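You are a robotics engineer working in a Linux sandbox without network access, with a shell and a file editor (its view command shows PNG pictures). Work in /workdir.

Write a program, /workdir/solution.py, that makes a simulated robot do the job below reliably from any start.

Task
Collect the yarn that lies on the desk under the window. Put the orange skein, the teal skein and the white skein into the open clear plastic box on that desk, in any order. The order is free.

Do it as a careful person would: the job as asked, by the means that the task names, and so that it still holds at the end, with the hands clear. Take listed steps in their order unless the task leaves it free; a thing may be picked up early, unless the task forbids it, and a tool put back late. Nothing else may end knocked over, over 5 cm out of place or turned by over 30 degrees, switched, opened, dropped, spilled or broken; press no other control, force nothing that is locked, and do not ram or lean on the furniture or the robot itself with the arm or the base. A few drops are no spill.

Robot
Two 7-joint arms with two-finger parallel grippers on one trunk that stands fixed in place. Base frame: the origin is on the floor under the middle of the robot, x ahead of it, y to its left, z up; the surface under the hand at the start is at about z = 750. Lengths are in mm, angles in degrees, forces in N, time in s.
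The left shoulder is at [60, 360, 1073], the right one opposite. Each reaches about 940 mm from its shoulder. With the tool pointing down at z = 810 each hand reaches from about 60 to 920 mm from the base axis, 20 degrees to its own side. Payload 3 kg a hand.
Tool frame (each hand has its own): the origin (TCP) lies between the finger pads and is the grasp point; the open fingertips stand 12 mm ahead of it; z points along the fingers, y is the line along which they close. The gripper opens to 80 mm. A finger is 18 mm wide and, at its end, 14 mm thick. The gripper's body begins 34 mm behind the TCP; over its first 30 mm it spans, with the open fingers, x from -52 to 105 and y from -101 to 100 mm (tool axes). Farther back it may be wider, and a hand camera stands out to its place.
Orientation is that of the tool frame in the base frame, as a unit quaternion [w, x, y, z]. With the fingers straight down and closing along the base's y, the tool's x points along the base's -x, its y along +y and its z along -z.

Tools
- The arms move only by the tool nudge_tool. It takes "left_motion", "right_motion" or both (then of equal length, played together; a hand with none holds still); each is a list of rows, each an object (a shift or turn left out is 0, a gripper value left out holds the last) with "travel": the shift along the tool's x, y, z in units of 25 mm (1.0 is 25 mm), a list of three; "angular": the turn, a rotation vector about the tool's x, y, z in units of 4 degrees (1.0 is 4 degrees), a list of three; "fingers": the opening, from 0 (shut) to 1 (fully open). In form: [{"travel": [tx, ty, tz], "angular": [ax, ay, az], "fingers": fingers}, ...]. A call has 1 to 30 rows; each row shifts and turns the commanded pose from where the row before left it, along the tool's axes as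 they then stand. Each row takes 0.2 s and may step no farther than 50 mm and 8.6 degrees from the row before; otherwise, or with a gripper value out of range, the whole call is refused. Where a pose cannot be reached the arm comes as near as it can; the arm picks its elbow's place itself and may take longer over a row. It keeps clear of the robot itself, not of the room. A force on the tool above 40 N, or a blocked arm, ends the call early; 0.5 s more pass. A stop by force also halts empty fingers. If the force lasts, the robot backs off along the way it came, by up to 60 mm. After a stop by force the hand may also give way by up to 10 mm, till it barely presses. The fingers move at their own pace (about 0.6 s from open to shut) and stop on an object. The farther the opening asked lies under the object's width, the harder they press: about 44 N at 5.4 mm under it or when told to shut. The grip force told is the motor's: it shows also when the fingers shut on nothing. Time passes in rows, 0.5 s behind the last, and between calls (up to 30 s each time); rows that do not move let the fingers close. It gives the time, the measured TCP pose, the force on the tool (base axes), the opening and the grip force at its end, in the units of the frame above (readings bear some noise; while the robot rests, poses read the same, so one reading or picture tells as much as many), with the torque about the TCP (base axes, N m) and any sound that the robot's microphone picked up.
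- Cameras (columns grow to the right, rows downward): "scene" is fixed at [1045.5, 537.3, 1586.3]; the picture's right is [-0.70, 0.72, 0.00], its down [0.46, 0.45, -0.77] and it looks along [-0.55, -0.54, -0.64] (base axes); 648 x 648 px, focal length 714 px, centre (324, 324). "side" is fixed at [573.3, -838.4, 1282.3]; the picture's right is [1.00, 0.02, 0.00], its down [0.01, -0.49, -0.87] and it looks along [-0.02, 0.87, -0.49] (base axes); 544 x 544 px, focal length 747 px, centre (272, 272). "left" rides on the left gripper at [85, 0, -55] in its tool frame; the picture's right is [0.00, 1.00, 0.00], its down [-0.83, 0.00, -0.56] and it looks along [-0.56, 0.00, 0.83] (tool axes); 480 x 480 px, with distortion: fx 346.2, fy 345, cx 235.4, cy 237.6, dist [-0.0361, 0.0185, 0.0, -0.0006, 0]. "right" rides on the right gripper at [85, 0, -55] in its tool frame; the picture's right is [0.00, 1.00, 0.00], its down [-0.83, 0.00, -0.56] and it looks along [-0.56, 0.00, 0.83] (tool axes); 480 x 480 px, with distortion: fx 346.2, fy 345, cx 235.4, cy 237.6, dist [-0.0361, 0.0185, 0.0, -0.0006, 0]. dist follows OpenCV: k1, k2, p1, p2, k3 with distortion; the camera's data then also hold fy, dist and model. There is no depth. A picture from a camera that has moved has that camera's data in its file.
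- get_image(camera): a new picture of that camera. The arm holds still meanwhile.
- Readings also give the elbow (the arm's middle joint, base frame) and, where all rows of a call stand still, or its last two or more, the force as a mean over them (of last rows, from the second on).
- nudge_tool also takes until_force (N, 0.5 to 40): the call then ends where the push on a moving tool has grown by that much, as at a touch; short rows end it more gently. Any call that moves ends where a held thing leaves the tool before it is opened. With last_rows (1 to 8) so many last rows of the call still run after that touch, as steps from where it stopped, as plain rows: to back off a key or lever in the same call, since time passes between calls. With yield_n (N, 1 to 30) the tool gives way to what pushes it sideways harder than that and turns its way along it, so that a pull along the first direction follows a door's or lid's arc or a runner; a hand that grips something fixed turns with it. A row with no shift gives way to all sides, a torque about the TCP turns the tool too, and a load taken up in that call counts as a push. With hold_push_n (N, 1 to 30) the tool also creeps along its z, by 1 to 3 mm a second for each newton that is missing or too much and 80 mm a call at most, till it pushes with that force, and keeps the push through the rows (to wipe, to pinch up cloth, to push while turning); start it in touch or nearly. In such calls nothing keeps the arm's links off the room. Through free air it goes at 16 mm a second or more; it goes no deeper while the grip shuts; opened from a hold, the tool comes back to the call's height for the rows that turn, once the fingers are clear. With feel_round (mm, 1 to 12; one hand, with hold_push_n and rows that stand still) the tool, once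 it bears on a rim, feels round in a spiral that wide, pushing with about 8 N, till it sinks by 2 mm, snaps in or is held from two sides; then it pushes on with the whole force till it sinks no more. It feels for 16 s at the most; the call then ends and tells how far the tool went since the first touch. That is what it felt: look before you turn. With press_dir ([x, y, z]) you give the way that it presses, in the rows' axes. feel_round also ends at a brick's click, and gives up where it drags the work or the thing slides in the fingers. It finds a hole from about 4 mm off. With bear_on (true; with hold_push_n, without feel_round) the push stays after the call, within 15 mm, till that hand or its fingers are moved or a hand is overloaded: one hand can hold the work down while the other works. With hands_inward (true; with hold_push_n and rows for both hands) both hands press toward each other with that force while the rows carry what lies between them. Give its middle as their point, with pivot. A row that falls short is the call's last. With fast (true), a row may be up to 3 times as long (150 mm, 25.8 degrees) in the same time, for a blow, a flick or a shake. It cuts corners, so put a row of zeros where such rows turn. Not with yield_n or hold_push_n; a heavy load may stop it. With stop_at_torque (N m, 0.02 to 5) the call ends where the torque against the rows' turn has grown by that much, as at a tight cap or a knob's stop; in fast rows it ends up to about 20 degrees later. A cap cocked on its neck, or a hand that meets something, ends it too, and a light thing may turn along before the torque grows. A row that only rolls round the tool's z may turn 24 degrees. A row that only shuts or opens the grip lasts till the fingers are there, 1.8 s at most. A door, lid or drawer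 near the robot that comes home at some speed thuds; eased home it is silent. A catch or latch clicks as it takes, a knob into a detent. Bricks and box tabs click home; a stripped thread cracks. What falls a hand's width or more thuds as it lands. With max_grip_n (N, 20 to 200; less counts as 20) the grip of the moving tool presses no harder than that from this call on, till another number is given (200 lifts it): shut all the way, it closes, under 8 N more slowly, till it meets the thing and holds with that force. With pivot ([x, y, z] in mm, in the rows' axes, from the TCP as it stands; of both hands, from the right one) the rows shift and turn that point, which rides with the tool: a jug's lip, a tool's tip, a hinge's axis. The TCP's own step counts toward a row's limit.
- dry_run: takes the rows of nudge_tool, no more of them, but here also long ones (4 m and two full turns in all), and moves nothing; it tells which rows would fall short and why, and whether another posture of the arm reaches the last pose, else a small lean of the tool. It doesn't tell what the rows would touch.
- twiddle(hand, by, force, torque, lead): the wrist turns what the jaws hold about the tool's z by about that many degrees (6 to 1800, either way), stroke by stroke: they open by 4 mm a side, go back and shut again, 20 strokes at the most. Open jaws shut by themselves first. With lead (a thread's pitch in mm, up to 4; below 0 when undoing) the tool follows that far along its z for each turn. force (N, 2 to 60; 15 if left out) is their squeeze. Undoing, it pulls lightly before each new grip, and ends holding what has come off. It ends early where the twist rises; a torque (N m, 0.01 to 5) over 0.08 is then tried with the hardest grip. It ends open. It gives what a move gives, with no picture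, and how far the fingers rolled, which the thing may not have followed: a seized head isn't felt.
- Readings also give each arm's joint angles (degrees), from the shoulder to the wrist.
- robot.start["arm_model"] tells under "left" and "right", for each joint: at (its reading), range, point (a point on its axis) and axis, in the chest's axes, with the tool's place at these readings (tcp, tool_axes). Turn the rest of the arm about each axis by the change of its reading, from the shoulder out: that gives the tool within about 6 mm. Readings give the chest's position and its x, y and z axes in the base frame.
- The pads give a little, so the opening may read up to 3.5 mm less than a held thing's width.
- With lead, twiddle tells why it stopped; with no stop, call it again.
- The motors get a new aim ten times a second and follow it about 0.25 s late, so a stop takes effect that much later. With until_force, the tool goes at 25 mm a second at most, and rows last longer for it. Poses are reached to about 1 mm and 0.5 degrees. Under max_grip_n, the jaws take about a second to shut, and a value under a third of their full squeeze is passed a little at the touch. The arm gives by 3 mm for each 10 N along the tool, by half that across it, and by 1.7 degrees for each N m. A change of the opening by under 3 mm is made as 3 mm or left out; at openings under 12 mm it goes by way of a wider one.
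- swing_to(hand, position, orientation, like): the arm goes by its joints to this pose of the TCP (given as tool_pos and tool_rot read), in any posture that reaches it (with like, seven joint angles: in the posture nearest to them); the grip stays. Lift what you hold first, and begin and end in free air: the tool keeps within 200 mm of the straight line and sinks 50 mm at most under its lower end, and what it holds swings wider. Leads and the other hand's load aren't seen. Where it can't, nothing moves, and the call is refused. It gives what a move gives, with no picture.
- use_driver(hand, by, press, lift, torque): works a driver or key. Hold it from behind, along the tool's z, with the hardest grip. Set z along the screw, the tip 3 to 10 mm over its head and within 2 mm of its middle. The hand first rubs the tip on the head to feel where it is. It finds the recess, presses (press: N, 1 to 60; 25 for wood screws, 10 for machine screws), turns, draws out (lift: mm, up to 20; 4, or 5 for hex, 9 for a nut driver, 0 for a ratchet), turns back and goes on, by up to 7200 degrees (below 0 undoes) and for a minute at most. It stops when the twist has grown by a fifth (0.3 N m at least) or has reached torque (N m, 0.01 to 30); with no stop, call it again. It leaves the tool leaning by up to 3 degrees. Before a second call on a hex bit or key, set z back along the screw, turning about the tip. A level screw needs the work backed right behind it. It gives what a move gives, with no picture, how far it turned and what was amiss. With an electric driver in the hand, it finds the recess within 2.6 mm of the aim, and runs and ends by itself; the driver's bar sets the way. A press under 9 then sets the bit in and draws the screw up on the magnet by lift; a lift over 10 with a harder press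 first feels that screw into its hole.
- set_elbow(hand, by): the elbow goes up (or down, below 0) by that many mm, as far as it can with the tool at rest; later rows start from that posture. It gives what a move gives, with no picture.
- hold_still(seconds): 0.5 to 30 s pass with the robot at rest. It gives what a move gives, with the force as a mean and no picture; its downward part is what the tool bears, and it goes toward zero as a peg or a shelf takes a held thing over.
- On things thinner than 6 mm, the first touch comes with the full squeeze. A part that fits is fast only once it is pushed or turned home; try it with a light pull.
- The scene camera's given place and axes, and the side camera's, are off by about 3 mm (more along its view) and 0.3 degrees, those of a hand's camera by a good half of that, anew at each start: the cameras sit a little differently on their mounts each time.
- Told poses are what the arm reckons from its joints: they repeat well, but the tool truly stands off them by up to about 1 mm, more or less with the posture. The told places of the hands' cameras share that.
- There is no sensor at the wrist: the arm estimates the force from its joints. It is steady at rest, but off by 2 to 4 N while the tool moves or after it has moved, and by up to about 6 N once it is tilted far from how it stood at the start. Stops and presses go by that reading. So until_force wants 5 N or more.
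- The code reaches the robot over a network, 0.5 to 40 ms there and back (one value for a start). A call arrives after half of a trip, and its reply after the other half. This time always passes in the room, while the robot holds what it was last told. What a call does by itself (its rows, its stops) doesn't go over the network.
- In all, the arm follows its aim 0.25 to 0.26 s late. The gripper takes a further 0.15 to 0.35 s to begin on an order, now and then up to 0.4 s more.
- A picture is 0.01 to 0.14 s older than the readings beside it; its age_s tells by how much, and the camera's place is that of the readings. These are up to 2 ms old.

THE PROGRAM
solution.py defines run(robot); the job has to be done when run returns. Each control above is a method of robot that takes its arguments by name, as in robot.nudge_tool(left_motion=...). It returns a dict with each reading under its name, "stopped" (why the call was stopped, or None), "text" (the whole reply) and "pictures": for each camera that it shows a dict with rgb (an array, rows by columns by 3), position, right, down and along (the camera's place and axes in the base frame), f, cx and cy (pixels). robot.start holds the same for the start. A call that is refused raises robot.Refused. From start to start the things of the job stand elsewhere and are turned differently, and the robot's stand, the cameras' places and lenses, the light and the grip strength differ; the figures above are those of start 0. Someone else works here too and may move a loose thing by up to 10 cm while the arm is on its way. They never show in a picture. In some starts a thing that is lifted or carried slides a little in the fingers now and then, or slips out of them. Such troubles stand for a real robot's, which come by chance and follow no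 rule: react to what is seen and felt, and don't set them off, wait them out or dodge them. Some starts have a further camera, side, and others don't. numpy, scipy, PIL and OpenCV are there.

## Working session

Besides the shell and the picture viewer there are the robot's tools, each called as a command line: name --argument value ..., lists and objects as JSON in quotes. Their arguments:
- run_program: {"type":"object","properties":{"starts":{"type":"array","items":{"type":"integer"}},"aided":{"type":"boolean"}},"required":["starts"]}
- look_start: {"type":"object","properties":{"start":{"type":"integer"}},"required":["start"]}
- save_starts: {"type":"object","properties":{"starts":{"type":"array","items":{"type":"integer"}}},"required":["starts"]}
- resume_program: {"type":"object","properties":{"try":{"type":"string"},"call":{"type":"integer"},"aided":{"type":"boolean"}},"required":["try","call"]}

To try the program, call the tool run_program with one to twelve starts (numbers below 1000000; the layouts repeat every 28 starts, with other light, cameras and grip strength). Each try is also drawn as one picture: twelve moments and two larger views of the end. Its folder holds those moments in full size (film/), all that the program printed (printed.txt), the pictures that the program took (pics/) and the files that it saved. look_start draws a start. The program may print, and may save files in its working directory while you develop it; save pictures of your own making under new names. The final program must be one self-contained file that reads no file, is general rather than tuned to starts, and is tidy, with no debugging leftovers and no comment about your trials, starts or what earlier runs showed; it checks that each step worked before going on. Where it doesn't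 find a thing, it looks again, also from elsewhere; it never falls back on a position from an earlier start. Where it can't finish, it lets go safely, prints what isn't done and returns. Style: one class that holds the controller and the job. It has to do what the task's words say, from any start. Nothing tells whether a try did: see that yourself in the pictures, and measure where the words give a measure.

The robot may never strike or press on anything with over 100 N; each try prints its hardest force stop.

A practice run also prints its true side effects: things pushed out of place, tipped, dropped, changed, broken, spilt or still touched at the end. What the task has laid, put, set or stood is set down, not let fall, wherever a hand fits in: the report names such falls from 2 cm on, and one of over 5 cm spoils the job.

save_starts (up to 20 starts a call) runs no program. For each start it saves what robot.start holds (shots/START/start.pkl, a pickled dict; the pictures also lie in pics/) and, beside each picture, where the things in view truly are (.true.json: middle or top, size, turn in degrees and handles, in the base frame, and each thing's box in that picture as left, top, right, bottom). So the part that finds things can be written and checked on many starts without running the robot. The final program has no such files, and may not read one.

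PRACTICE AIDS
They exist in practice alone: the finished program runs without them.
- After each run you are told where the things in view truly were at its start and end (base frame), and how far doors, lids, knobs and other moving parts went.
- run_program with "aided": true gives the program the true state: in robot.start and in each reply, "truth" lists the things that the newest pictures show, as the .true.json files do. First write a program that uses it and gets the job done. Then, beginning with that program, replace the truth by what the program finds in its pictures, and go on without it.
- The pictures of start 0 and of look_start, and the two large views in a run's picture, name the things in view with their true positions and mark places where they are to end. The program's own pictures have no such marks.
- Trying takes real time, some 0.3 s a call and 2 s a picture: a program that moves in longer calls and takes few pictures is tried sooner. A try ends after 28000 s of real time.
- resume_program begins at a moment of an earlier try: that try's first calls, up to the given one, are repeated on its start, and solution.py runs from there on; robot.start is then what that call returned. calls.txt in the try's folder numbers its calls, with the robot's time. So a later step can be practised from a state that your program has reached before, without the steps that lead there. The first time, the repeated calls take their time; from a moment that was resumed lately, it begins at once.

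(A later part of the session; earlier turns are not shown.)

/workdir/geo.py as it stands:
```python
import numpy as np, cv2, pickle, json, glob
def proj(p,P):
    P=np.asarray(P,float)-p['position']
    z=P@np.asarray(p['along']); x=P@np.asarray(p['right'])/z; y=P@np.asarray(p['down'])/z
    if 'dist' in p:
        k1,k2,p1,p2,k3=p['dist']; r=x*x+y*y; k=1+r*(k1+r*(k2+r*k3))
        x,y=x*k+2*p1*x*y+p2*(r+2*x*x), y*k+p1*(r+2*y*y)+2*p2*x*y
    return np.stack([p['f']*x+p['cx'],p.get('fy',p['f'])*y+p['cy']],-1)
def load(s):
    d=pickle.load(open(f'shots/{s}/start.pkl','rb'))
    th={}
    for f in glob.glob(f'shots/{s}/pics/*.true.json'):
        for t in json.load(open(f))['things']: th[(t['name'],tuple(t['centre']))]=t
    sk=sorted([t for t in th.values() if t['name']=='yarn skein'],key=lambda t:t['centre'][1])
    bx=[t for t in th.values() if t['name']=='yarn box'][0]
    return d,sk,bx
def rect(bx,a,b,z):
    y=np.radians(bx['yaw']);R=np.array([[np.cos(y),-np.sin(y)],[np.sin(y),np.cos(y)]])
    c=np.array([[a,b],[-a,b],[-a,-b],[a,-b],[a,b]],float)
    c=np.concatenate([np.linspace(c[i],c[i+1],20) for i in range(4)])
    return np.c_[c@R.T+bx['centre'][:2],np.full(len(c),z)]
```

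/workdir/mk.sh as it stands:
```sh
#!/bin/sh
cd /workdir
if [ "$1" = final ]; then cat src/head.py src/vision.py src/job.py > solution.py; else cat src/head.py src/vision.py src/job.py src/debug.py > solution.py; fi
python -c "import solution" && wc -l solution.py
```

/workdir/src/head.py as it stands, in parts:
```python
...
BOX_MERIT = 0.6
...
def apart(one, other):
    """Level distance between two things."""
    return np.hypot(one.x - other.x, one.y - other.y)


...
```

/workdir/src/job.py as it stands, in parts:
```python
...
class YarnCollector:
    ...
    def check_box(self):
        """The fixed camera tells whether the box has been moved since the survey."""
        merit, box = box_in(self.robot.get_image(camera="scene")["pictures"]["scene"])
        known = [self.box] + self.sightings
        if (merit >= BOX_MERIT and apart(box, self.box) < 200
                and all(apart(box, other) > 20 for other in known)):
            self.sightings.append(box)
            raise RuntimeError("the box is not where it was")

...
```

```bash
cd /workdir && OMP_NUM_THREADS=1 timeout 570 python mock.py 0 168 2>&1 | cut -c1-220 | tail -20
```

```text
2 2 Lt . Ro/p40 Lo . DRAG(l,35,54) PUSH(l,lean35,53) Lw 5s  
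5 5 Lt/p-15 . Ro Lo . DRAG(l,35,72) PUSH(l,lean35,33) Lw 6s  
9 9 Lt . Ro Lo . DRAG(l,35,54) Lw/p40 3s  
0 28 Lt/flip . Ro/p40/flip Lo . DRAG(l,35,54) Rw/p-15 Lw 5s  
3 31 Rt Lt . Ro/p-15 Lo . DRAG(l,35,89) Lw/p40/flip 4s  
5 61 Lt/p-15 . Ro Lo . DRAG(l,35,60) Lw/p-15 3s  
11 67 Lt . Ro Lo . DRAG(l,35,22) DRAG(l,35,22) PUSH(l,lean35,53) Lw 6s  
0 84 Lt/flip . Ro/p40/flip Lo . DRAG(l,35,60) Rw/p20 Lw 5s  
1 113 Lo . Lt . DRAG(l,0,45) DRAG(l,0,60) Lw/p40/flip 3s  
5 117 Lt/p-15 . Ro Lo . DRAG(l,35,72) PUSH(l,lean35,53) Lw 4s  
7 119 Lt . Ro Lo . DRAG(l,35,22) PUSH(l,lean35,73) Lw 4s  
18 130 Lt/p-15 . Ro Lo . DRAG(l,35,44) DRAG(l,35,60) Lw 6s  
24 136 Lt . PUSH(r,lean0,37) Lo/p-15 . DRAG(l,35,60) Lw/p40/flip 4s  
3 143 Rt Lt . Ro/p-15 Lo . DRAG(l,35,51) Lw/p40/flip 5s  
7 147 Lt . Ro Lo . DRAG(l,35,44) PUSH(l,lean35,33) Lw 4s  
11 151 Lt . Ro Lo . DRAG(l,35,54) PUSH(l,lean35,53) Lw 4s  
18 158 Lt/p-15 . Ro Lo . DRAG(l,35,44) PUSH(l,lean35,29) Lw 5s  
19 159 Lt . Ro/p40 Lo . DRAG(r,35,22) PUSH(l,lean35,33) Lw/p40 5s  
25 165 Lw . PUSH(r,lean35,113) Ro/p40/flip Lo . DRAG(r,0,22) DRAG(r,0,44) PUSH(r,lean0,97) Rt/p40 Lt 14s  
26 166 Lt . Lo/p40/flip . DRAG(l,35,72) PUSH(l,lean35,33) Lw 3s  
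```

```bash
cd /workdir && python - <<'E'
def sub(f,a,b,n=1):
    s=open(f).read(); assert s.count(a)==n,(f,a,s.count(a)); open(f,'w').write(s.replace(a,b))
sub('src/job.py','''        if (merit >= BOX_MERIT and apart(box, self.box) < 200
                and all(apart(box, other) > 20 for other in known)):
''','''        is_box = merit >= BOX_MERIT and apart(box, self.box) < 200
        if is_box and all(apart(box, other) > 20 for other in known):
''')
E
./mk.sh; awk 'length>100{print FILENAME": "FNR}' src/head.py src/vision.py src/job.py
```

```text
1149 solution.py
```

run_program --starts '[154,155,156,157,158,159,160,161,162,163,164,165]'

```text
start 154: the program ran to its end; ended at 648 s after 310 calls; force stops 0; side effects: none; picture: runs/033_start154/film.png
truly, at the start (base frame, mm): yarn skein middle [634.0, -316.0, 787.0], turned 165.0 degrees; yarn box middle [646.0, 233.0, 830.0], turned -170.0 degrees; yarn skein middle [670.0, -41.0, 787.0], turned -169.0 degrees; yarn skein middle [635.0, -177.0, 787.0], turned 4.0 degrees; webcam shutter middle [913.0, 28.0, 1173.0], slid to 0.0 (shut 0.0, open 22.0); memo pad middle [763.0, -527.0, 818.0], turned -95.0 degrees; tablet case middle [761.0, -528.0, 810.0], turned -97.0 degrees
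truly, at the end (base frame, mm): yarn skein middle [661.0, 237.0, 791.0], turned 10.0 degrees; yarn box middle [646.0, 233.0, 830.0], turned -170.0 degrees; yarn skein middle [645.0, 342.0, 791.0], turned -170.0 degrees; yarn skein middle [682.0, 134.0, 791.0], turned 10.0 degrees
truly, parts that move: webcam shutter slides from 0 (shut) to 22 (open) mm: 0 at the start, 0 to 0 on the way, 0 at the end; sale computer power button slides from 0 (shut) to 2 (open) mm: -0 at the start, -0 to -0 on the way, -0 at the end; calculator plus key slides from 0 (shut) to 2 (open) mm: -0 at the start, -0 to -0 on the way, -0 at the end; calculator minus key slides from 0 (shut) to 2 (open) mm: -0 at the start, -0 to -0 on the way, -0 at the end; calculator times key slides from 0 (shut) to 2 (open) mm: -0 at the start, -0 to -0 on the way, -0 at the end; calculator slash key slides from 0 (shut) to 2 (open) mm: -0 at the start, -0 to -0 on the way, -0 at the end; calculator equals key slides from 0 (shut) to 2 (open) mm: -0 at the start, -0 to -0 on the way, -0 at the end; calculator three key slides from 0 (shut) to 2 (open) mm: -0 at the start, -0 to -0 on the way, -0 at the end
Setback: the teal skein is not where it was
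Setback: the skein slipped from the right hand
Setback: the left hand holds no skein
Setback: the skein slipped from the left hand
All yarn is in the box.

start 155: the program ran to its end; ended at 412 s after 199 calls; force stops 0; side effects: none; picture: runs/033_start155/film.png
truly, at the start (base frame, mm): yarn skein middle [714.0, -155.0, 787.0], turned -4.0 degrees; yarn box middle [670.0, 340.0, 830.0], turned 0.0 degrees; yarn skein middle [626.0, 78.0, 787.0], turned -138.0 degrees; yarn skein middle [700.0, -60.0, 787.0], turned 0.0 degrees; webcam shutter middle [913.0, 128.0, 1173.0], slid to 0.0 (shut 0.0, open 22.0); sale computer middle [964.0, 116.0, 967.0], turned -103.0 degrees; calculator plus key middle [841.0, 318.0, 764.0], slid to -0.0 (shut 0.0, open 2.0)
truly, at the end (base frame, mm): yarn skein middle [687.0, 340.0, 791.0], turned 0.0 degrees; yarn box middle [670.0, 340.0, 830.0], turned 0.0 degrees; yarn skein middle [699.0, 446.0, 791.0], turned 179.0 degrees; yarn skein middle [671.0, 236.0, 791.0], turned 0.0 degrees
truly, parts that move: webcam shutter slides from 0 (shut) to 22 (open) mm: 0 at the start, 0 to 0 on the way, 0 at the end; calculator plus key slides from 0 (shut) to 2 (open) mm: -0 at the start, -0 to -0 on the way, -0 at the end; sale computer power button slides from 0 (shut) to 2 (open) mm: -0 at the start, -0 to -0 on the way, -0 at the end; calculator minus key slides from 0 (shut) to 2 (open) mm: -0 at the start, -0 to -0 on the way, -0 at the end; calculator times key slides from 0 (shut) to 2 (open) mm: -0 at the start, -0 to -0 on the way, -0 at the end; calculator equals key slides from 0 (shut) to 2 (open) mm: -0 at the start, -0 to -0 on the way, -0 at the end; calculator slash key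 slides from 0 (shut) to 2 (open) mm: -0 at the start, -0 to -0 on the way, -0 at the end; calculator three key slides from 0 (shut) to 2 (open) mm: -0 at the start, -0 to -0 on the way, -0 at the end
All yarn is in the box.

start 156: the program ran to its end; ended at 476 s after 226 calls; force stops 0; side effects: none; picture: runs/033_start156/film.png
truly, at the start (base frame, mm): yarn skein middle [700.0, -250.0, 787.0], turned 0.0 degrees; yarn box middle [635.0, 294.0, 830.0], turned 89.0 degrees; yarn skein middle [593.0, -6.0, 787.0], turned -170.0 degrees; yarn skein middle [722.0, -148.0, 787.0], turned -177.0 degrees; webcam shutter middle [913.0, 78.0, 1173.0], slid to 0.0 (shut 0.0, open 22.0)
truly, at the end (base frame, mm): yarn skein middle [636.0, 281.0, 791.0], turned -91.0 degrees; yarn box middle [635.0, 294.0, 830.0], turned 89.0 degrees; yarn skein middle [741.0, 278.0, 791.0], turned 89.0 degrees; yarn skein middle [530.0, 285.0, 791.0], turned 89.0 degrees
truly, parts that move: webcam shutter slides from 0 (shut) to 22 (open) mm: 0 at the start, 0 to 0 on the way, 0 at the end; sale computer power button slides from 0 (shut) to 2 (open) mm: -0 at the start, -0 to -0 on the way, -0 at the end; calculator plus key slides from 0 (shut) to 2 (open) mm: -0 at the start, -0 to -0 on the way, -0 at the end; calculator minus key slides from 0 (shut) to 2 (open) mm: -0 at the start, -0 to -0 on the way, -0 at the end; calculator times key slides from 0 (shut) to 2 (open) mm: -0 at the start, -0 to -0 on the way, -0 at the end; calculator slash key slides from 0 (shut) to 2 (open) mm: -0 at the start, -0 to -0 on the way, -0 at the end; calculator six key slides from 0 (shut) to 2 (open) mm: -0 at the start, -0 to -0 on the way, -0 at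 the end; calculator nine key slides from 0 (shut) to 2 (open) mm: -0 at the start, -0 to -0 on the way, -0 at the end
All yarn is in the box.

start 157: the program ran to its end; ended at 408 s after 193 calls; force stops 0; side effects: none; picture: runs/033_start157/film.png
truly, at the start (base frame, mm): yarn skein middle [700.0, -250.0, 787.0], turned 0.0 degrees; yarn box middle [670.0, 290.0, 830.0], turned 0.0 degrees; yarn skein middle [634.0, 33.0, 787.0], turned -154.0 degrees; yarn skein middle [677.0, -116.0, 787.0], turned -18.0 degrees; webcam shutter middle [913.0, 77.0, 1173.0], slid to 0.0 (shut 0.0, open 22.0)
truly, at the end (base frame, mm): yarn skein middle [687.0, 291.0, 791.0], turned 0.0 degrees; yarn box middle [670.0, 290.0, 830.0], turned 0.0 degrees; yarn skein middle [657.0, 185.0, 791.0], turned -2.0 degrees; yarn skein middle [687.0, 396.0, 791.0], turned 0.0 degrees
truly, parts that move: webcam shutter slides from 0 (shut) to 22 (open) mm: 0 at the start, 0 to 0 on the way, 0 at the end; sale computer power button slides from 0 (shut) to 2 (open) mm: -0 at the start, -0 to -0 on the way, -0 at the end; calculator plus key slides from 0 (shut) to 2 (open) mm: -0 at the start, -0 to -0 on the way, -0 at the end; calculator minus key slides from 0 (shut) to 2 (open) mm: -0 at the start, -0 to -0 on the way, -0 at the end; calculator times key slides from 0 (shut) to 2 (open) mm: -0 at the start, -0 to -0 on the way, -0 at the end; calculator equals key slides from 0 (shut) to 2 (open) mm: -0 at the start, -0 to -0 on the way, -0 at the end; calculator zero key slides from 0 (shut) to 2 (open) mm: -0 at the start, -0 to -0 on the way, -0 at the end; calculator clear key slides from 0 (shut) to 2 (open) mm: -0 at the start,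 -0 to -0 on the way, -0 at the end
All yarn is in the box.

start 158: the program ran to its end; ended at 449 s after 213 calls; force stops 0; side effects: none; picture: runs/033_start158/film.png
truly, at the start (base frame, mm): yarn skein middle [669.0, -287.0, 787.0], turned 5.0 degrees; yarn box middle [670.0, 240.0, 830.0], turned 0.0 degrees; yarn skein middle [680.0, -20.0, 787.0], turned 0.0 degrees; yarn skein middle [630.0, -148.0, 787.0], turned 159.0 degrees; webcam shutter middle [913.0, 28.0, 1173.0], slid to 0.0 (shut 0.0, open 22.0)
truly, at the end (base frame, mm): yarn skein middle [684.0, 135.0, 791.0], turned 0.0 degrees; yarn box middle [670.0, 240.0, 830.0], turned 0.0 degrees; yarn skein middle [683.0, 241.0, 791.0], turned 0.0 degrees; yarn skein middle [688.0, 345.0, 791.0], turned 179.0 degrees
truly, parts that move: webcam shutter slides from 0 (shut) to 22 (open) mm: 0 at the start, 0 to 0 on the way, 0 at the end; sale computer power button slides from 0 (shut) to 2 (open) mm: -0 at the start, -0 to -0 on the way, -0 at the end; calculator plus key slides from 0 (shut) to 2 (open) mm: -0 at the start, -0 to -0 on the way, -0 at the end; calculator minus key slides from 0 (shut) to 2 (open) mm: -0 at the start, -0 to -0 on the way, -0 at the end; calculator times key slides from 0 (shut) to 2 (open) mm: -0 at the start, -0 to -0 on the way, -0 at the end; calculator equals key slides from 0 (shut) to 2 (open) mm: -0 at the start, -0 to -0 on the way, -0 at the end; calculator zero key slides from 0 (shut) to 2 (open) mm: -0 at the start, -0 to -0 on the way, -0 at the end; calculator clear key slides from 0 (shut) to 2 (open) mm: -0 at the start, -0 to -0 on the way, -0 at the end
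All yarn is in the box.

start 159: the program ran to its end; ended at 442 s after 213 calls; force stops 0; side effects: none; picture: runs/033_start159/film.png
truly, at the start (base frame, mm): yarn skein middle [624.0, -265.0, 787.0], turned 8.0 degrees; yarn box middle [647.0, 262.0, 830.0], turned 8.0 degrees; yarn skein middle [637.0, 9.0, 787.0], turned 167.0 degrees; yarn skein middle [700.0, -110.0, 787.0], turned 0.0 degrees; webcam shutter middle [913.0, 77.0, 1173.0], slid to 0.0 (shut 0.0, open 22.0)
truly, at the end (base frame, mm): yarn skein middle [676.0, 159.0, 791.0], turned 8.0 degrees; yarn box middle [647.0, 262.0, 830.0], turned 8.0 degrees; yarn skein middle [643.0, 261.0, 791.0], turned -172.0 degrees; yarn skein middle [646.0, 368.0, 791.0], turned 7.0 degrees
truly, parts that move: webcam shutter slides from 0 (shut) to 22 (open) mm: 0 at the start, 0 to 0 on the way, 0 at the end; sale computer power button slides from 0 (shut) to 2 (open) mm: -0 at the start, -0 to -0 on the way, -0 at the end; calculator plus key slides from 0 (shut) to 2 (open) mm: -0 at the start, -0 to -0 on the way, -0 at the end; calculator minus key slides from 0 (shut) to 2 (open) mm: -0 at the start, -0 to -0 on the way, -0 at the end; calculator times key slides from 0 (shut) to 2 (open) mm: -0 at the start, -0 to -0 on the way, -0 at the end; calculator equals key slides from 0 (shut) to 2 (open) mm: -0 at the start, -0 to -0 on the way, -0 at the end; calculator zero key slides from 0 (shut) to 2 (open) mm: -0 at the start, -0 to -0 on the way, -0 at the end; calculator clear key slides from 0 (shut) to 2 (open) mm: -0 at the start, -0 to -0 on the way, -0 at the end
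All yarn is in the box.

start 160: the program ran to its end; ended at 454 s after 213 calls; force stops 0; side effects: none; picture: runs/033_start160/film.png
truly, at the start (base frame, mm): yarn skein middle [700.0, -250.0, 787.0], turned 0.0 degrees; yarn box middle [670.0, 290.0, 830.0], turned 0.0 degrees; yarn skein middle [660.0, -13.0, 787.0], turned 0.0 degrees; yarn skein middle [707.0, -161.0, 787.0], turned 180.0 degrees; webcam shutter middle [913.0, 77.0, 1173.0], slid to 0.0 (shut 0.0, open 22.0); sale computer middle [964.0, 66.0, 967.0], turned -103.0 degrees; memo pad middle [762.0, -477.0, 818.0], turned -95.0 degrees; tablet case middle [761.0, -479.0, 810.0], turned -97.0 degrees; pocket folder middle [761.0, -484.0, 797.0], turned -96.0 degrees; day planner middle [767.0, -478.0, 781.0], turned -99.0 degrees
truly, at the end (base frame, mm): yarn skein middle [685.0, 292.0, 791.0], turned 0.0 degrees; yarn box middle [670.0, 290.0, 830.0], turned 0.0 degrees; yarn skein middle [687.0, 398.0, 791.0], turned 0.0 degrees; yarn skein middle [657.0, 187.0, 791.0], turned -1.0 degrees
truly, parts that move: webcam shutter slides from 0 (shut) to 22 (open) mm: 0 at the start, 0 to 0 on the way, 0 at the end; sale computer power button slides from 0 (shut) to 2 (open) mm: -0 at the start, -0 to -0 on the way, -0 at the end; calculator plus key slides from 0 (shut) to 2 (open) mm: -0 at the start, -0 to -0 on the way, -0 at the end; calculator minus key slides from 0 (shut) to 2 (open) mm: -0 at the start, -0 to -0 on the way, -0 at the end; calculator times key slides from 0 (shut) to 2 (open) mm: -0 at the start, -0 to -0 on the way, -0 at the end; calculator slash key slides from 0 (shut) to 2 (open) mm: -0 at the start, -0 to -0 on the way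, -0 at the end; calculator equals key slides from 0 (shut) to 2 (open) mm: -0 at the start, -0 to -0 on the way, -0 at the end; calculator three key slides from 0 (shut) to 2 (open) mm: -0 at the start, -0 to -0 on the way, -0 at the end
All yarn is in the box.

start 161: the program ran to its end; ended at 518 s after 249 calls; force stops 0; side effects: none; picture: runs/033_start161/film.png
truly, at the start (base frame, mm): yarn skein middle [680.0, -217.0, 787.0], turned 3.0 degrees; yarn box middle [629.0, 304.0, 830.0], turned 7.0 degrees; yarn skein middle [618.0, 27.0, 787.0], turned -134.0 degrees; yarn skein middle [700.0, -110.0, 787.0], turned 0.0 degrees
truly, at the end (base frame, mm): yarn skein middle [657.0, 202.0, 791.0], turned 7.0 degrees; yarn box middle [629.0, 304.0, 830.0], turned 7.0 degrees; yarn skein middle [632.0, 412.0, 791.0], turned -174.0 degrees; yarn skein middle [642.0, 306.0, 791.0], turned 7.0 degrees
truly, parts that move: webcam shutter slides from 0 (shut) to 22 (open) mm: 0 at the start, 0 to 0 on the way, 0 at the end; sale computer power button slides from 0 (shut) to 2 (open) mm: -0 at the start, -0 to -0 on the way, -0 at the end; calculator plus key slides from 0 (shut) to 2 (open) mm: -0 at the start, -0 to -0 on the way, -0 at the end; calculator minus key slides from 0 (shut) to 2 (open) mm: -0 at the start, -0 to -0 on the way, -0 at the end; calculator times key slides from 0 (shut) to 2 (open) mm: -0 at the start, -0 to -0 on the way, -0 at the end; calculator equals key slides from 0 (shut) to 2 (open) mm: -0 at the start, -0 to -0 on the way, -0 at the end; calculator three key slides from 0 (shut) to 2 (open) mm: -0 at the start, -0 to -0 on the way, -0 at the end; calculator slash key slides from 0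 (shut) to 2 (open) mm: -0 at the start, -0 to -0 on the way, -0 at the end
Setback: the teal skein is not where it was
All yarn is in the box.

start 162: the program ran to its end; ended at 456 s after 221 calls; force stops 0; side effects: none; picture: runs/033_start162/film.png
truly, at the start (base frame, mm): yarn skein middle [679.0, -195.0, 787.0], turned -7.0 degrees; yarn box middle [635.0, 350.0, 830.0], turned -179.0 degrees; yarn skein middle [625.0, 91.0, 787.0], turned -135.0 degrees; yarn skein middle [665.0, -65.0, 787.0], turned 0.0 degrees; webcam shutter middle [913.0, 127.0, 1173.0], slid to 0.0 (shut 0.0, open 22.0)
truly, at the end (base frame, mm): yarn skein middle [651.0, 352.0, 791.0], turned 1.0 degrees; yarn box middle [635.0, 350.0, 830.0], turned -179.0 degrees; yarn skein middle [652.0, 246.0, 791.0], turned -179.0 degrees; yarn skein middle [648.0, 457.0, 791.0], turned 1.0 degrees
truly, parts that move: webcam shutter slides from 0 (shut) to 22 (open) mm: 0 at the start, 0 to 0 on the way, 0 at the end; sale computer power button slides from 0 (shut) to 2 (open) mm: -0 at the start, -0 to -0 on the way, -0 at the end; calculator plus key slides from 0 (shut) to 2 (open) mm: -0 at the start, -0 to -0 on the way, -0 at the end; calculator minus key slides from 0 (shut) to 2 (open) mm: -0 at the start, -0 to -0 on the way, -0 at the end; calculator times key slides from 0 (shut) to 2 (open) mm: -0 at the start, -0 to -0 on the way, -0 at the end; calculator equals key slides from 0 (shut) to 2 (open) mm: -0 at the start, -0 to -0 on the way, -0 at the end; calculator zero key slides from 0 (shut) to 2 (open) mm: -0 at the start, -0 to -0 on the way, -0 at the end; calculator clear key slides from 0 (shut) to 2 (open) mm: -0 at the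 start, -0 to -0 on the way, -0 at the end
Setback: the fingers did not get down beside the orange skein
All yarn is in the box.

start 163: the program ran to its end; ended at 345 s after 163 calls; force stops 0; side effects: none; picture: runs/033_start163/film.png
truly, at the start (base frame, mm): yarn skein middle [640.0, -205.0, 787.0], turned 180.0 degrees; yarn box middle [637.0, 433.0, 830.0], turned 175.0 degrees; yarn skein middle [603.0, 127.0, 787.0], turned -172.0 degrees; yarn skein middle [652.0, -47.0, 787.0], turned -24.0 degrees; sale computer power button middle [875.0, -89.0, 839.0], slid to -0.0 (shut 0.0, open 2.0)
truly, at the end (base frame, mm): yarn skein middle [638.0, 434.0, 791.0], turned -5.0 degrees; yarn box middle [637.0, 433.0, 830.0], turned 175.0 degrees; yarn skein middle [664.0, 538.0, 791.0], turned 175.0 degrees; yarn skein middle [644.0, 328.0, 791.0], turned -5.0 degrees
truly, parts that move: sale computer power button slides from 0 (shut) to 2 (open) mm: -0 at the start, -0 to -0 on the way, -0 at the end; calculator plus key slides from 0 (shut) to 2 (open) mm: -0 at the start, -0 to -0 on the way, -0 at the end; calculator minus key slides from 0 (shut) to 2 (open) mm: -0 at the start, -0 to -0 on the way, -0 at the end; calculator equals key slides from 0 (shut) to 2 (open) mm: -0 at the start, -0 to -0 on the way, -0 at the end; calculator times key slides from 0 (shut) to 2 (open) mm: -0 at the start, -0 to -0 on the way, -0 at the end; calculator three key slides from 0 (shut) to 2 (open) mm: -0 at the start, -0 to -0 on the way, -0 at the end; calculator slash key slides from 0 (shut) to 2 (open) mm: -0 at the start, -0 to -0 on the way, -0 at the end; calculator zero key slides from 0 (shut) to 2 (open) mm: -0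 at the start, -0 to -0 on the way, -0 at the end
All yarn is in the box.

start 164: the program ran to its end; ended at 444 s after 209 calls; force stops 0; side effects: none; picture: runs/033_start164/film.png
truly, at the start (base frame, mm): yarn skein middle [655.0, -219.0, 787.0], turned 176.0 degrees; yarn box middle [670.0, 340.0, 830.0], turned 0.0 degrees; yarn skein middle [701.0, 78.0, 787.0], turned 20.0 degrees; yarn skein middle [594.0, -70.0, 787.0], turned 13.0 degrees; sale computer middle [964.0, 116.0, 967.0], turned -103.0 degrees
truly, at the end (base frame, mm): yarn skein middle [684.0, 340.0, 790.0], turned -180.0 degrees; yarn box middle [670.0, 340.0, 830.0], turned 0.0 degrees; yarn skein middle [658.0, 235.0, 791.0], turned 179.0 degrees; yarn skein middle [686.0, 445.0, 791.0], turned -1.0 degrees
truly, parts that move: sale computer power button slides from 0 (shut) to 2 (open) mm: -0 at the start, -0 to -0 on the way, -0 at the end; calculator times key slides from 0 (shut) to 2 (open) mm: -0 at the start, -0 to -0 on the way, -0 at the end; calculator six key slides from 0 (shut) to 2 (open) mm: -0 at the start, -0 to -0 on the way, -0 at the end; calculator slash key slides from 0 (shut) to 2 (open) mm: -0 at the start, -0 to -0 on the way, -0 at the end; calculator nine key slides from 0 (shut) to 2 (open) mm: -0 at the start, -0 to -0 on the way, -0 at the end; calculator eight key slides from 0 (shut) to 2 (open) mm: -0 at the start, -0 to -0 on the way, -0 at the end; calculator seven key slides from 0 (shut) to 2 (open) mm: -0 at the start, -0 to -0 on the way, -0 at the end; calculator plus key slides from 0 (shut) to 2 (open) mm: -0 at the start, -0 to -0 on the way, -0 at the end
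Setback: the skein slipped from the left hand
All yarn is in the box.

start 165: the program ran to its end; ended at 479 s after 227 calls; force stops 0; side effects: none; picture: runs/033_start165/film.png
truly, at the start (base frame, mm): yarn skein middle [740.0, -317.0, 787.0], turned 175.0 degrees; yarn box middle [634.0, 288.0, 830.0], turned 1.0 degrees; yarn skein middle [600.0, -23.0, 787.0], turned -96.0 degrees; yarn skein middle [711.0, -125.0, 787.0], turned 84.0 degrees; webcam shutter middle [913.0, 28.0, 1173.0], slid to 0.0 (shut 0.0, open 22.0)
truly, at the end (base frame, mm): yarn skein middle [651.0, 289.0, 791.0], turned -179.0 degrees; yarn box middle [634.0, 288.0, 830.0], turned 1.0 degrees; yarn skein middle [650.0, 395.0, 791.0], turned 1.0 degrees; yarn skein middle [654.0, 185.0, 791.0], turned 1.0 degrees
truly, parts that move: webcam shutter slides from 0 (shut) to 22 (open) mm: 0 at the start, 0 to 0 on the way, 0 at the end; sale computer power button slides from 0 (shut) to 2 (open) mm: -0 at the start, -0 to -0 on the way, -0 at the end; calculator plus key slides from 0 (shut) to 2 (open) mm: -0 at the start, -0 to -0 on the way, -0 at the end; calculator minus key slides from 0 (shut) to 2 (open) mm: -0 at the start, -0 to -0 on the way, -0 at the end; calculator times key slides from 0 (shut) to 2 (open) mm: -0 at the start, -0 to -0 on the way, -0 at the end; calculator equals key slides from 0 (shut) to 2 (open) mm: -0 at the start, -0 to -0 on the way, -0 at the end; calculator three key slides from 0 (shut) to 2 (open) mm: -0 at the start, -0 to -0 on the way, -0 at the end; calculator slash key slides from 0 (shut) to 2 (open) mm: -0 at the start, -0 to -0 on the way, -0 at the end
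All yarn is in the box.
```

```bash
cd /workdir && for s in 154 164; do echo == $s; grep -v "look_from\|cand\|   box\| pic " runs/033_start$s/log.txt | sed 's/ fix .*//; s/stopped in row [0-9]* ([a-z ]*): //; s/; the comm.*//' | awk '{a[NR]=$0} END{for(i=1;i<=NR;i++) if(a[i] ~ /free_hands\/set_fingers/ && (a[i-1] ~ /w=[0-9]\./ && a[i-1] !~ /push/ || a[i-1] ~ /left the tool/)) {for(j=i-3;j<=i+1;j++) print a[j]; print "--"}}' | cut -c1-170; done; echo == 162; grep ">> survey\|>> aim" runs/033_start162/log.txt | grep -o "orange[:,]B([^)]*)" | uniq | head -12 | tr '\n' ' '; grep -c "passed its limit" runs/033_*/log.txt | grep -v ":0"
```

```text
== 154
107 t=216.1 shift/move right [647, -130, 975] F=[2, -1, 2] w=40.8/28.5 
108 t=220.2 shift/lower/move right [647, -130, 910] F=[1, 0, 0] w=31.6/0.0 the held thing left the tool
111 t=225.1 free_hands/rise/move right [647, -131, 999] F=[1, -1, -1] w=0.0/23.9 
112 t=226.6 free_hands/set_fingers right [647, -130, 1000] F=[1, -1, 0] w=79.9/0.0 
>> survey box B(646.3,233.7,830,9.9) {teal:B(647.3,-130.7,788,0.3), orange:B(643.5,343.5,792,10.0), white:B(632.3,-318.2,788,165.8)}
--
169 t=349.3 shift/pick/rise/move left [650, -126, 909] F=[0, 1, -2] w=41.5/26.6 
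170 t=351.0 shift/pick/rise/move left [650, -127, 1064] F=[0, 1, -1] w=41.5/26.5 
171 t=352.7 shift/travel/move left [655, -8, 1066] F=[1, 1, 0] w=0.0/23.7 the held thing left the tool
174 t=357.8 free_hands/set_fingers left [655, -8, 1066] F=[2, 1, 0] w=79.6/0.2 
>> survey box B(645.7,234.7,830,9.9) {orange:B(644.0,344.0,792,10.0), teal:B(653.0,-41.5,788,3.3), white:B(632.5,-318.0,788,165.7)}
--
== 164
160 t=342.6 shift/pick/rise/move left [616, -190, 909] F=[0, -1, -1] w=40.0/34.1 
161 t=344.5 shift/pick/rise/move left [606, -181, 1065] F=[1, 1, -1] w=40.0/33.7 
162 t=347.5 shift/travel/move left [647, 52, 1065] F=[0, 0, 1] w=2.5/0.1 the held thing left the tool
165 t=352.7 free_hands/set_fingers left [647, 52, 1065] F=[0, 0, 1] w=79.5/0.0 
>> survey box B(669.6,340.3,830,0.0) {orange:B(656.2,235.5,792,-1.2), teal:B(684.3,444.2,792,-0.5), white:B(556.5,40.0,788,63.5)}
--
== 162
orange:B(624.7,91.5,788,45.0) orange:B(625.0,91.8,788,45.0) orange:B(625.3,91.7,788,44.7) orange,B(624.8,91.9,788,45.2) orange,B(624.5,91.6,788,45.0) orange:B(650.3,23.0,788,47.5) orange,B(649.6,23.8,788,48.0) orange,B(649.6,23.3,788,47.7) orange:B(650.3,317.0,792,1.5) orange:B(652.5,247.0,792,1.8) orange:B(652.3,246.5,792,1.2) orange:B(652.2,247.0,792,1.5) 
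```

```bash
cd /workdir && grep -v "look_from\|cand\|   box\| pic " runs/033_start154/log.txt | sed 's/ fix .*//; s/stopped in row [0-9]* ([a-z ]*): //; s/; the comm.*//' | awk '/^112 /{f=1} /^160 /{f=0} f' | cut -c1-170 | tail -22
```

```text
>> aim (left,teal,B(648.6,-127.2,788,0.1),0,0)
126 t=252.1 shift/pick/travel/move left [649, -128, 1000] F=[-1, 0, 0] w=79.9/0.0 
127 t=258.6 shift/pick/lower/move left [649, -128, 898] F=[-1, 0, 0] w=79.9/0.1 
128 t=260.2 shift/pick/lower/move left [649, -127, 881] F=[-1, 0, 1] w=79.9/0.0 
>> aim (left,teal,B(648.9,-126.9,788,0.2),0,0)
131 t=262.1 shift/pick/move left [649, -127, 881] F=[0, 0, 0] w=79.9/0.1 
132 t=267.6 shift/pick/lower/move left [649, -127, 794] F=[1, 0, 1] w=79.9/0.1 
133 t=269.6 shift/pick/set_fingers left [649, -127, 794] F=[1, 2, 3] w=41.1/27.8 
135 t=273.1 shift/pick/rise/move left [648, -127, 910] F=[0, 0, -2] w=41.1/27.3 
136 t=275.0 shift/pick/rise/move left [649, -127, 1064] F=[1, 1, -2] w=56.8/1.2 
138 t=283.1 free_hands/lower/move left [650, -127, 960] F=[0, 1, 1] w=41.1/26.6 
139 t=289.6 free_hands/lower/move left [650, -127, 854] F=[0, 1, 0] w=41.1/27.5 
140 t=292.3 free_hands/lower/move left [650, -128, 827] F=[0, 1, 0] w=41.1/26.8 the force on the tool changed by as much as was asked
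141 t=293.4 free_hands/lower/move left [650, -128, 827] F=[-1, 1, 0] w=41.1/27.6 the force on the tool changed by as much as was asked
142 t=294.7 free_hands/let_go/set_fingers left [650, -128, 827] F=[-1, 0, 0] w=79.9/0.1 
143 t=295.8 free_hands/rise/move left [650, -128, 910] F=[0, 0, 0] w=79.9/0.1 
144 t=297.2 free_hands/rise/move left [651, -128, 1000] F=[0, 1, 0] w=79.9/0.0 
>> survey box B(645.7,235.3,830,9.9) {orange:B(643.5,344.3,792,10.3), teal:B(648.5,-130.8,788,0.0), white:B(631.7,-318.0,788,166.0)}
>> shift ((left,teal,B(648.5,-130.8,788,0.0),0,0),B(665.5,203.2,792,9.9))
156 t=322.8 shift/pick/approach/rest/travel/move right [440, -401, 1220] F=[1, -1, -1] w=79.9/0.1 
157 t=326.1 shift/pick/approach/travel/move left [647, -130, 999] F=[0, 0, 1] w=79.9/0.1 
>> aim (left,teal,B(650.0,-126.8,788,0.2),0,0)
```

```bash
cd /workdir && ./mk.sh final && awk 'length>100{print FNR": long"}' solution.py; python -m pyflakes solution.py 2>&1 | head; grep -n -i "open(\|pickle\|truth\|start [0-9]\|trial\b\|earlier\|debug\|hook\b" solution.py; python - <<'E'
import ast,re
s=open('/workdir/solution.py').read(); t=ast.parse(s)
names=[n.name for n in ast.walk(t) if isinstance(n,(ast.FunctionDef,ast.ClassDef))]+[x.id for n in t.body if isinstance(n,ast.Assign) for g in n.targets for x in ast.walk(g) if isinstance(x,ast.Name)]
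print('used once only:',[n for n in names if len(re.findall(r'\b'+n+r'\b',s))<2]); print('classes:',[n.name for n in t.body if isinstance(n,ast.ClassDef)])
E
sed -n 1,8p solution.py; tail -4 solution.py; md5sum solution.py
```

```text
1084 solution.py
python3.13: No module named pyflakes
used once only: ['__init__']
classes: ['YarnCollector']
"""Puts the orange, teal and white skeins into the clear box, guided by the hand cameras.

The left hand reaches the box; the right hand passes it what lies too far away. A skein with no
room for the hand beside it is first pushed clear. The desk is looked at anew after every step.
"""
import itertools
from collections import namedtuple
from functools import partial


def run(robot):
    YarnCollector(robot).run()
89eedf1b30df365b8cf2717e29246fb4  solution.py
```

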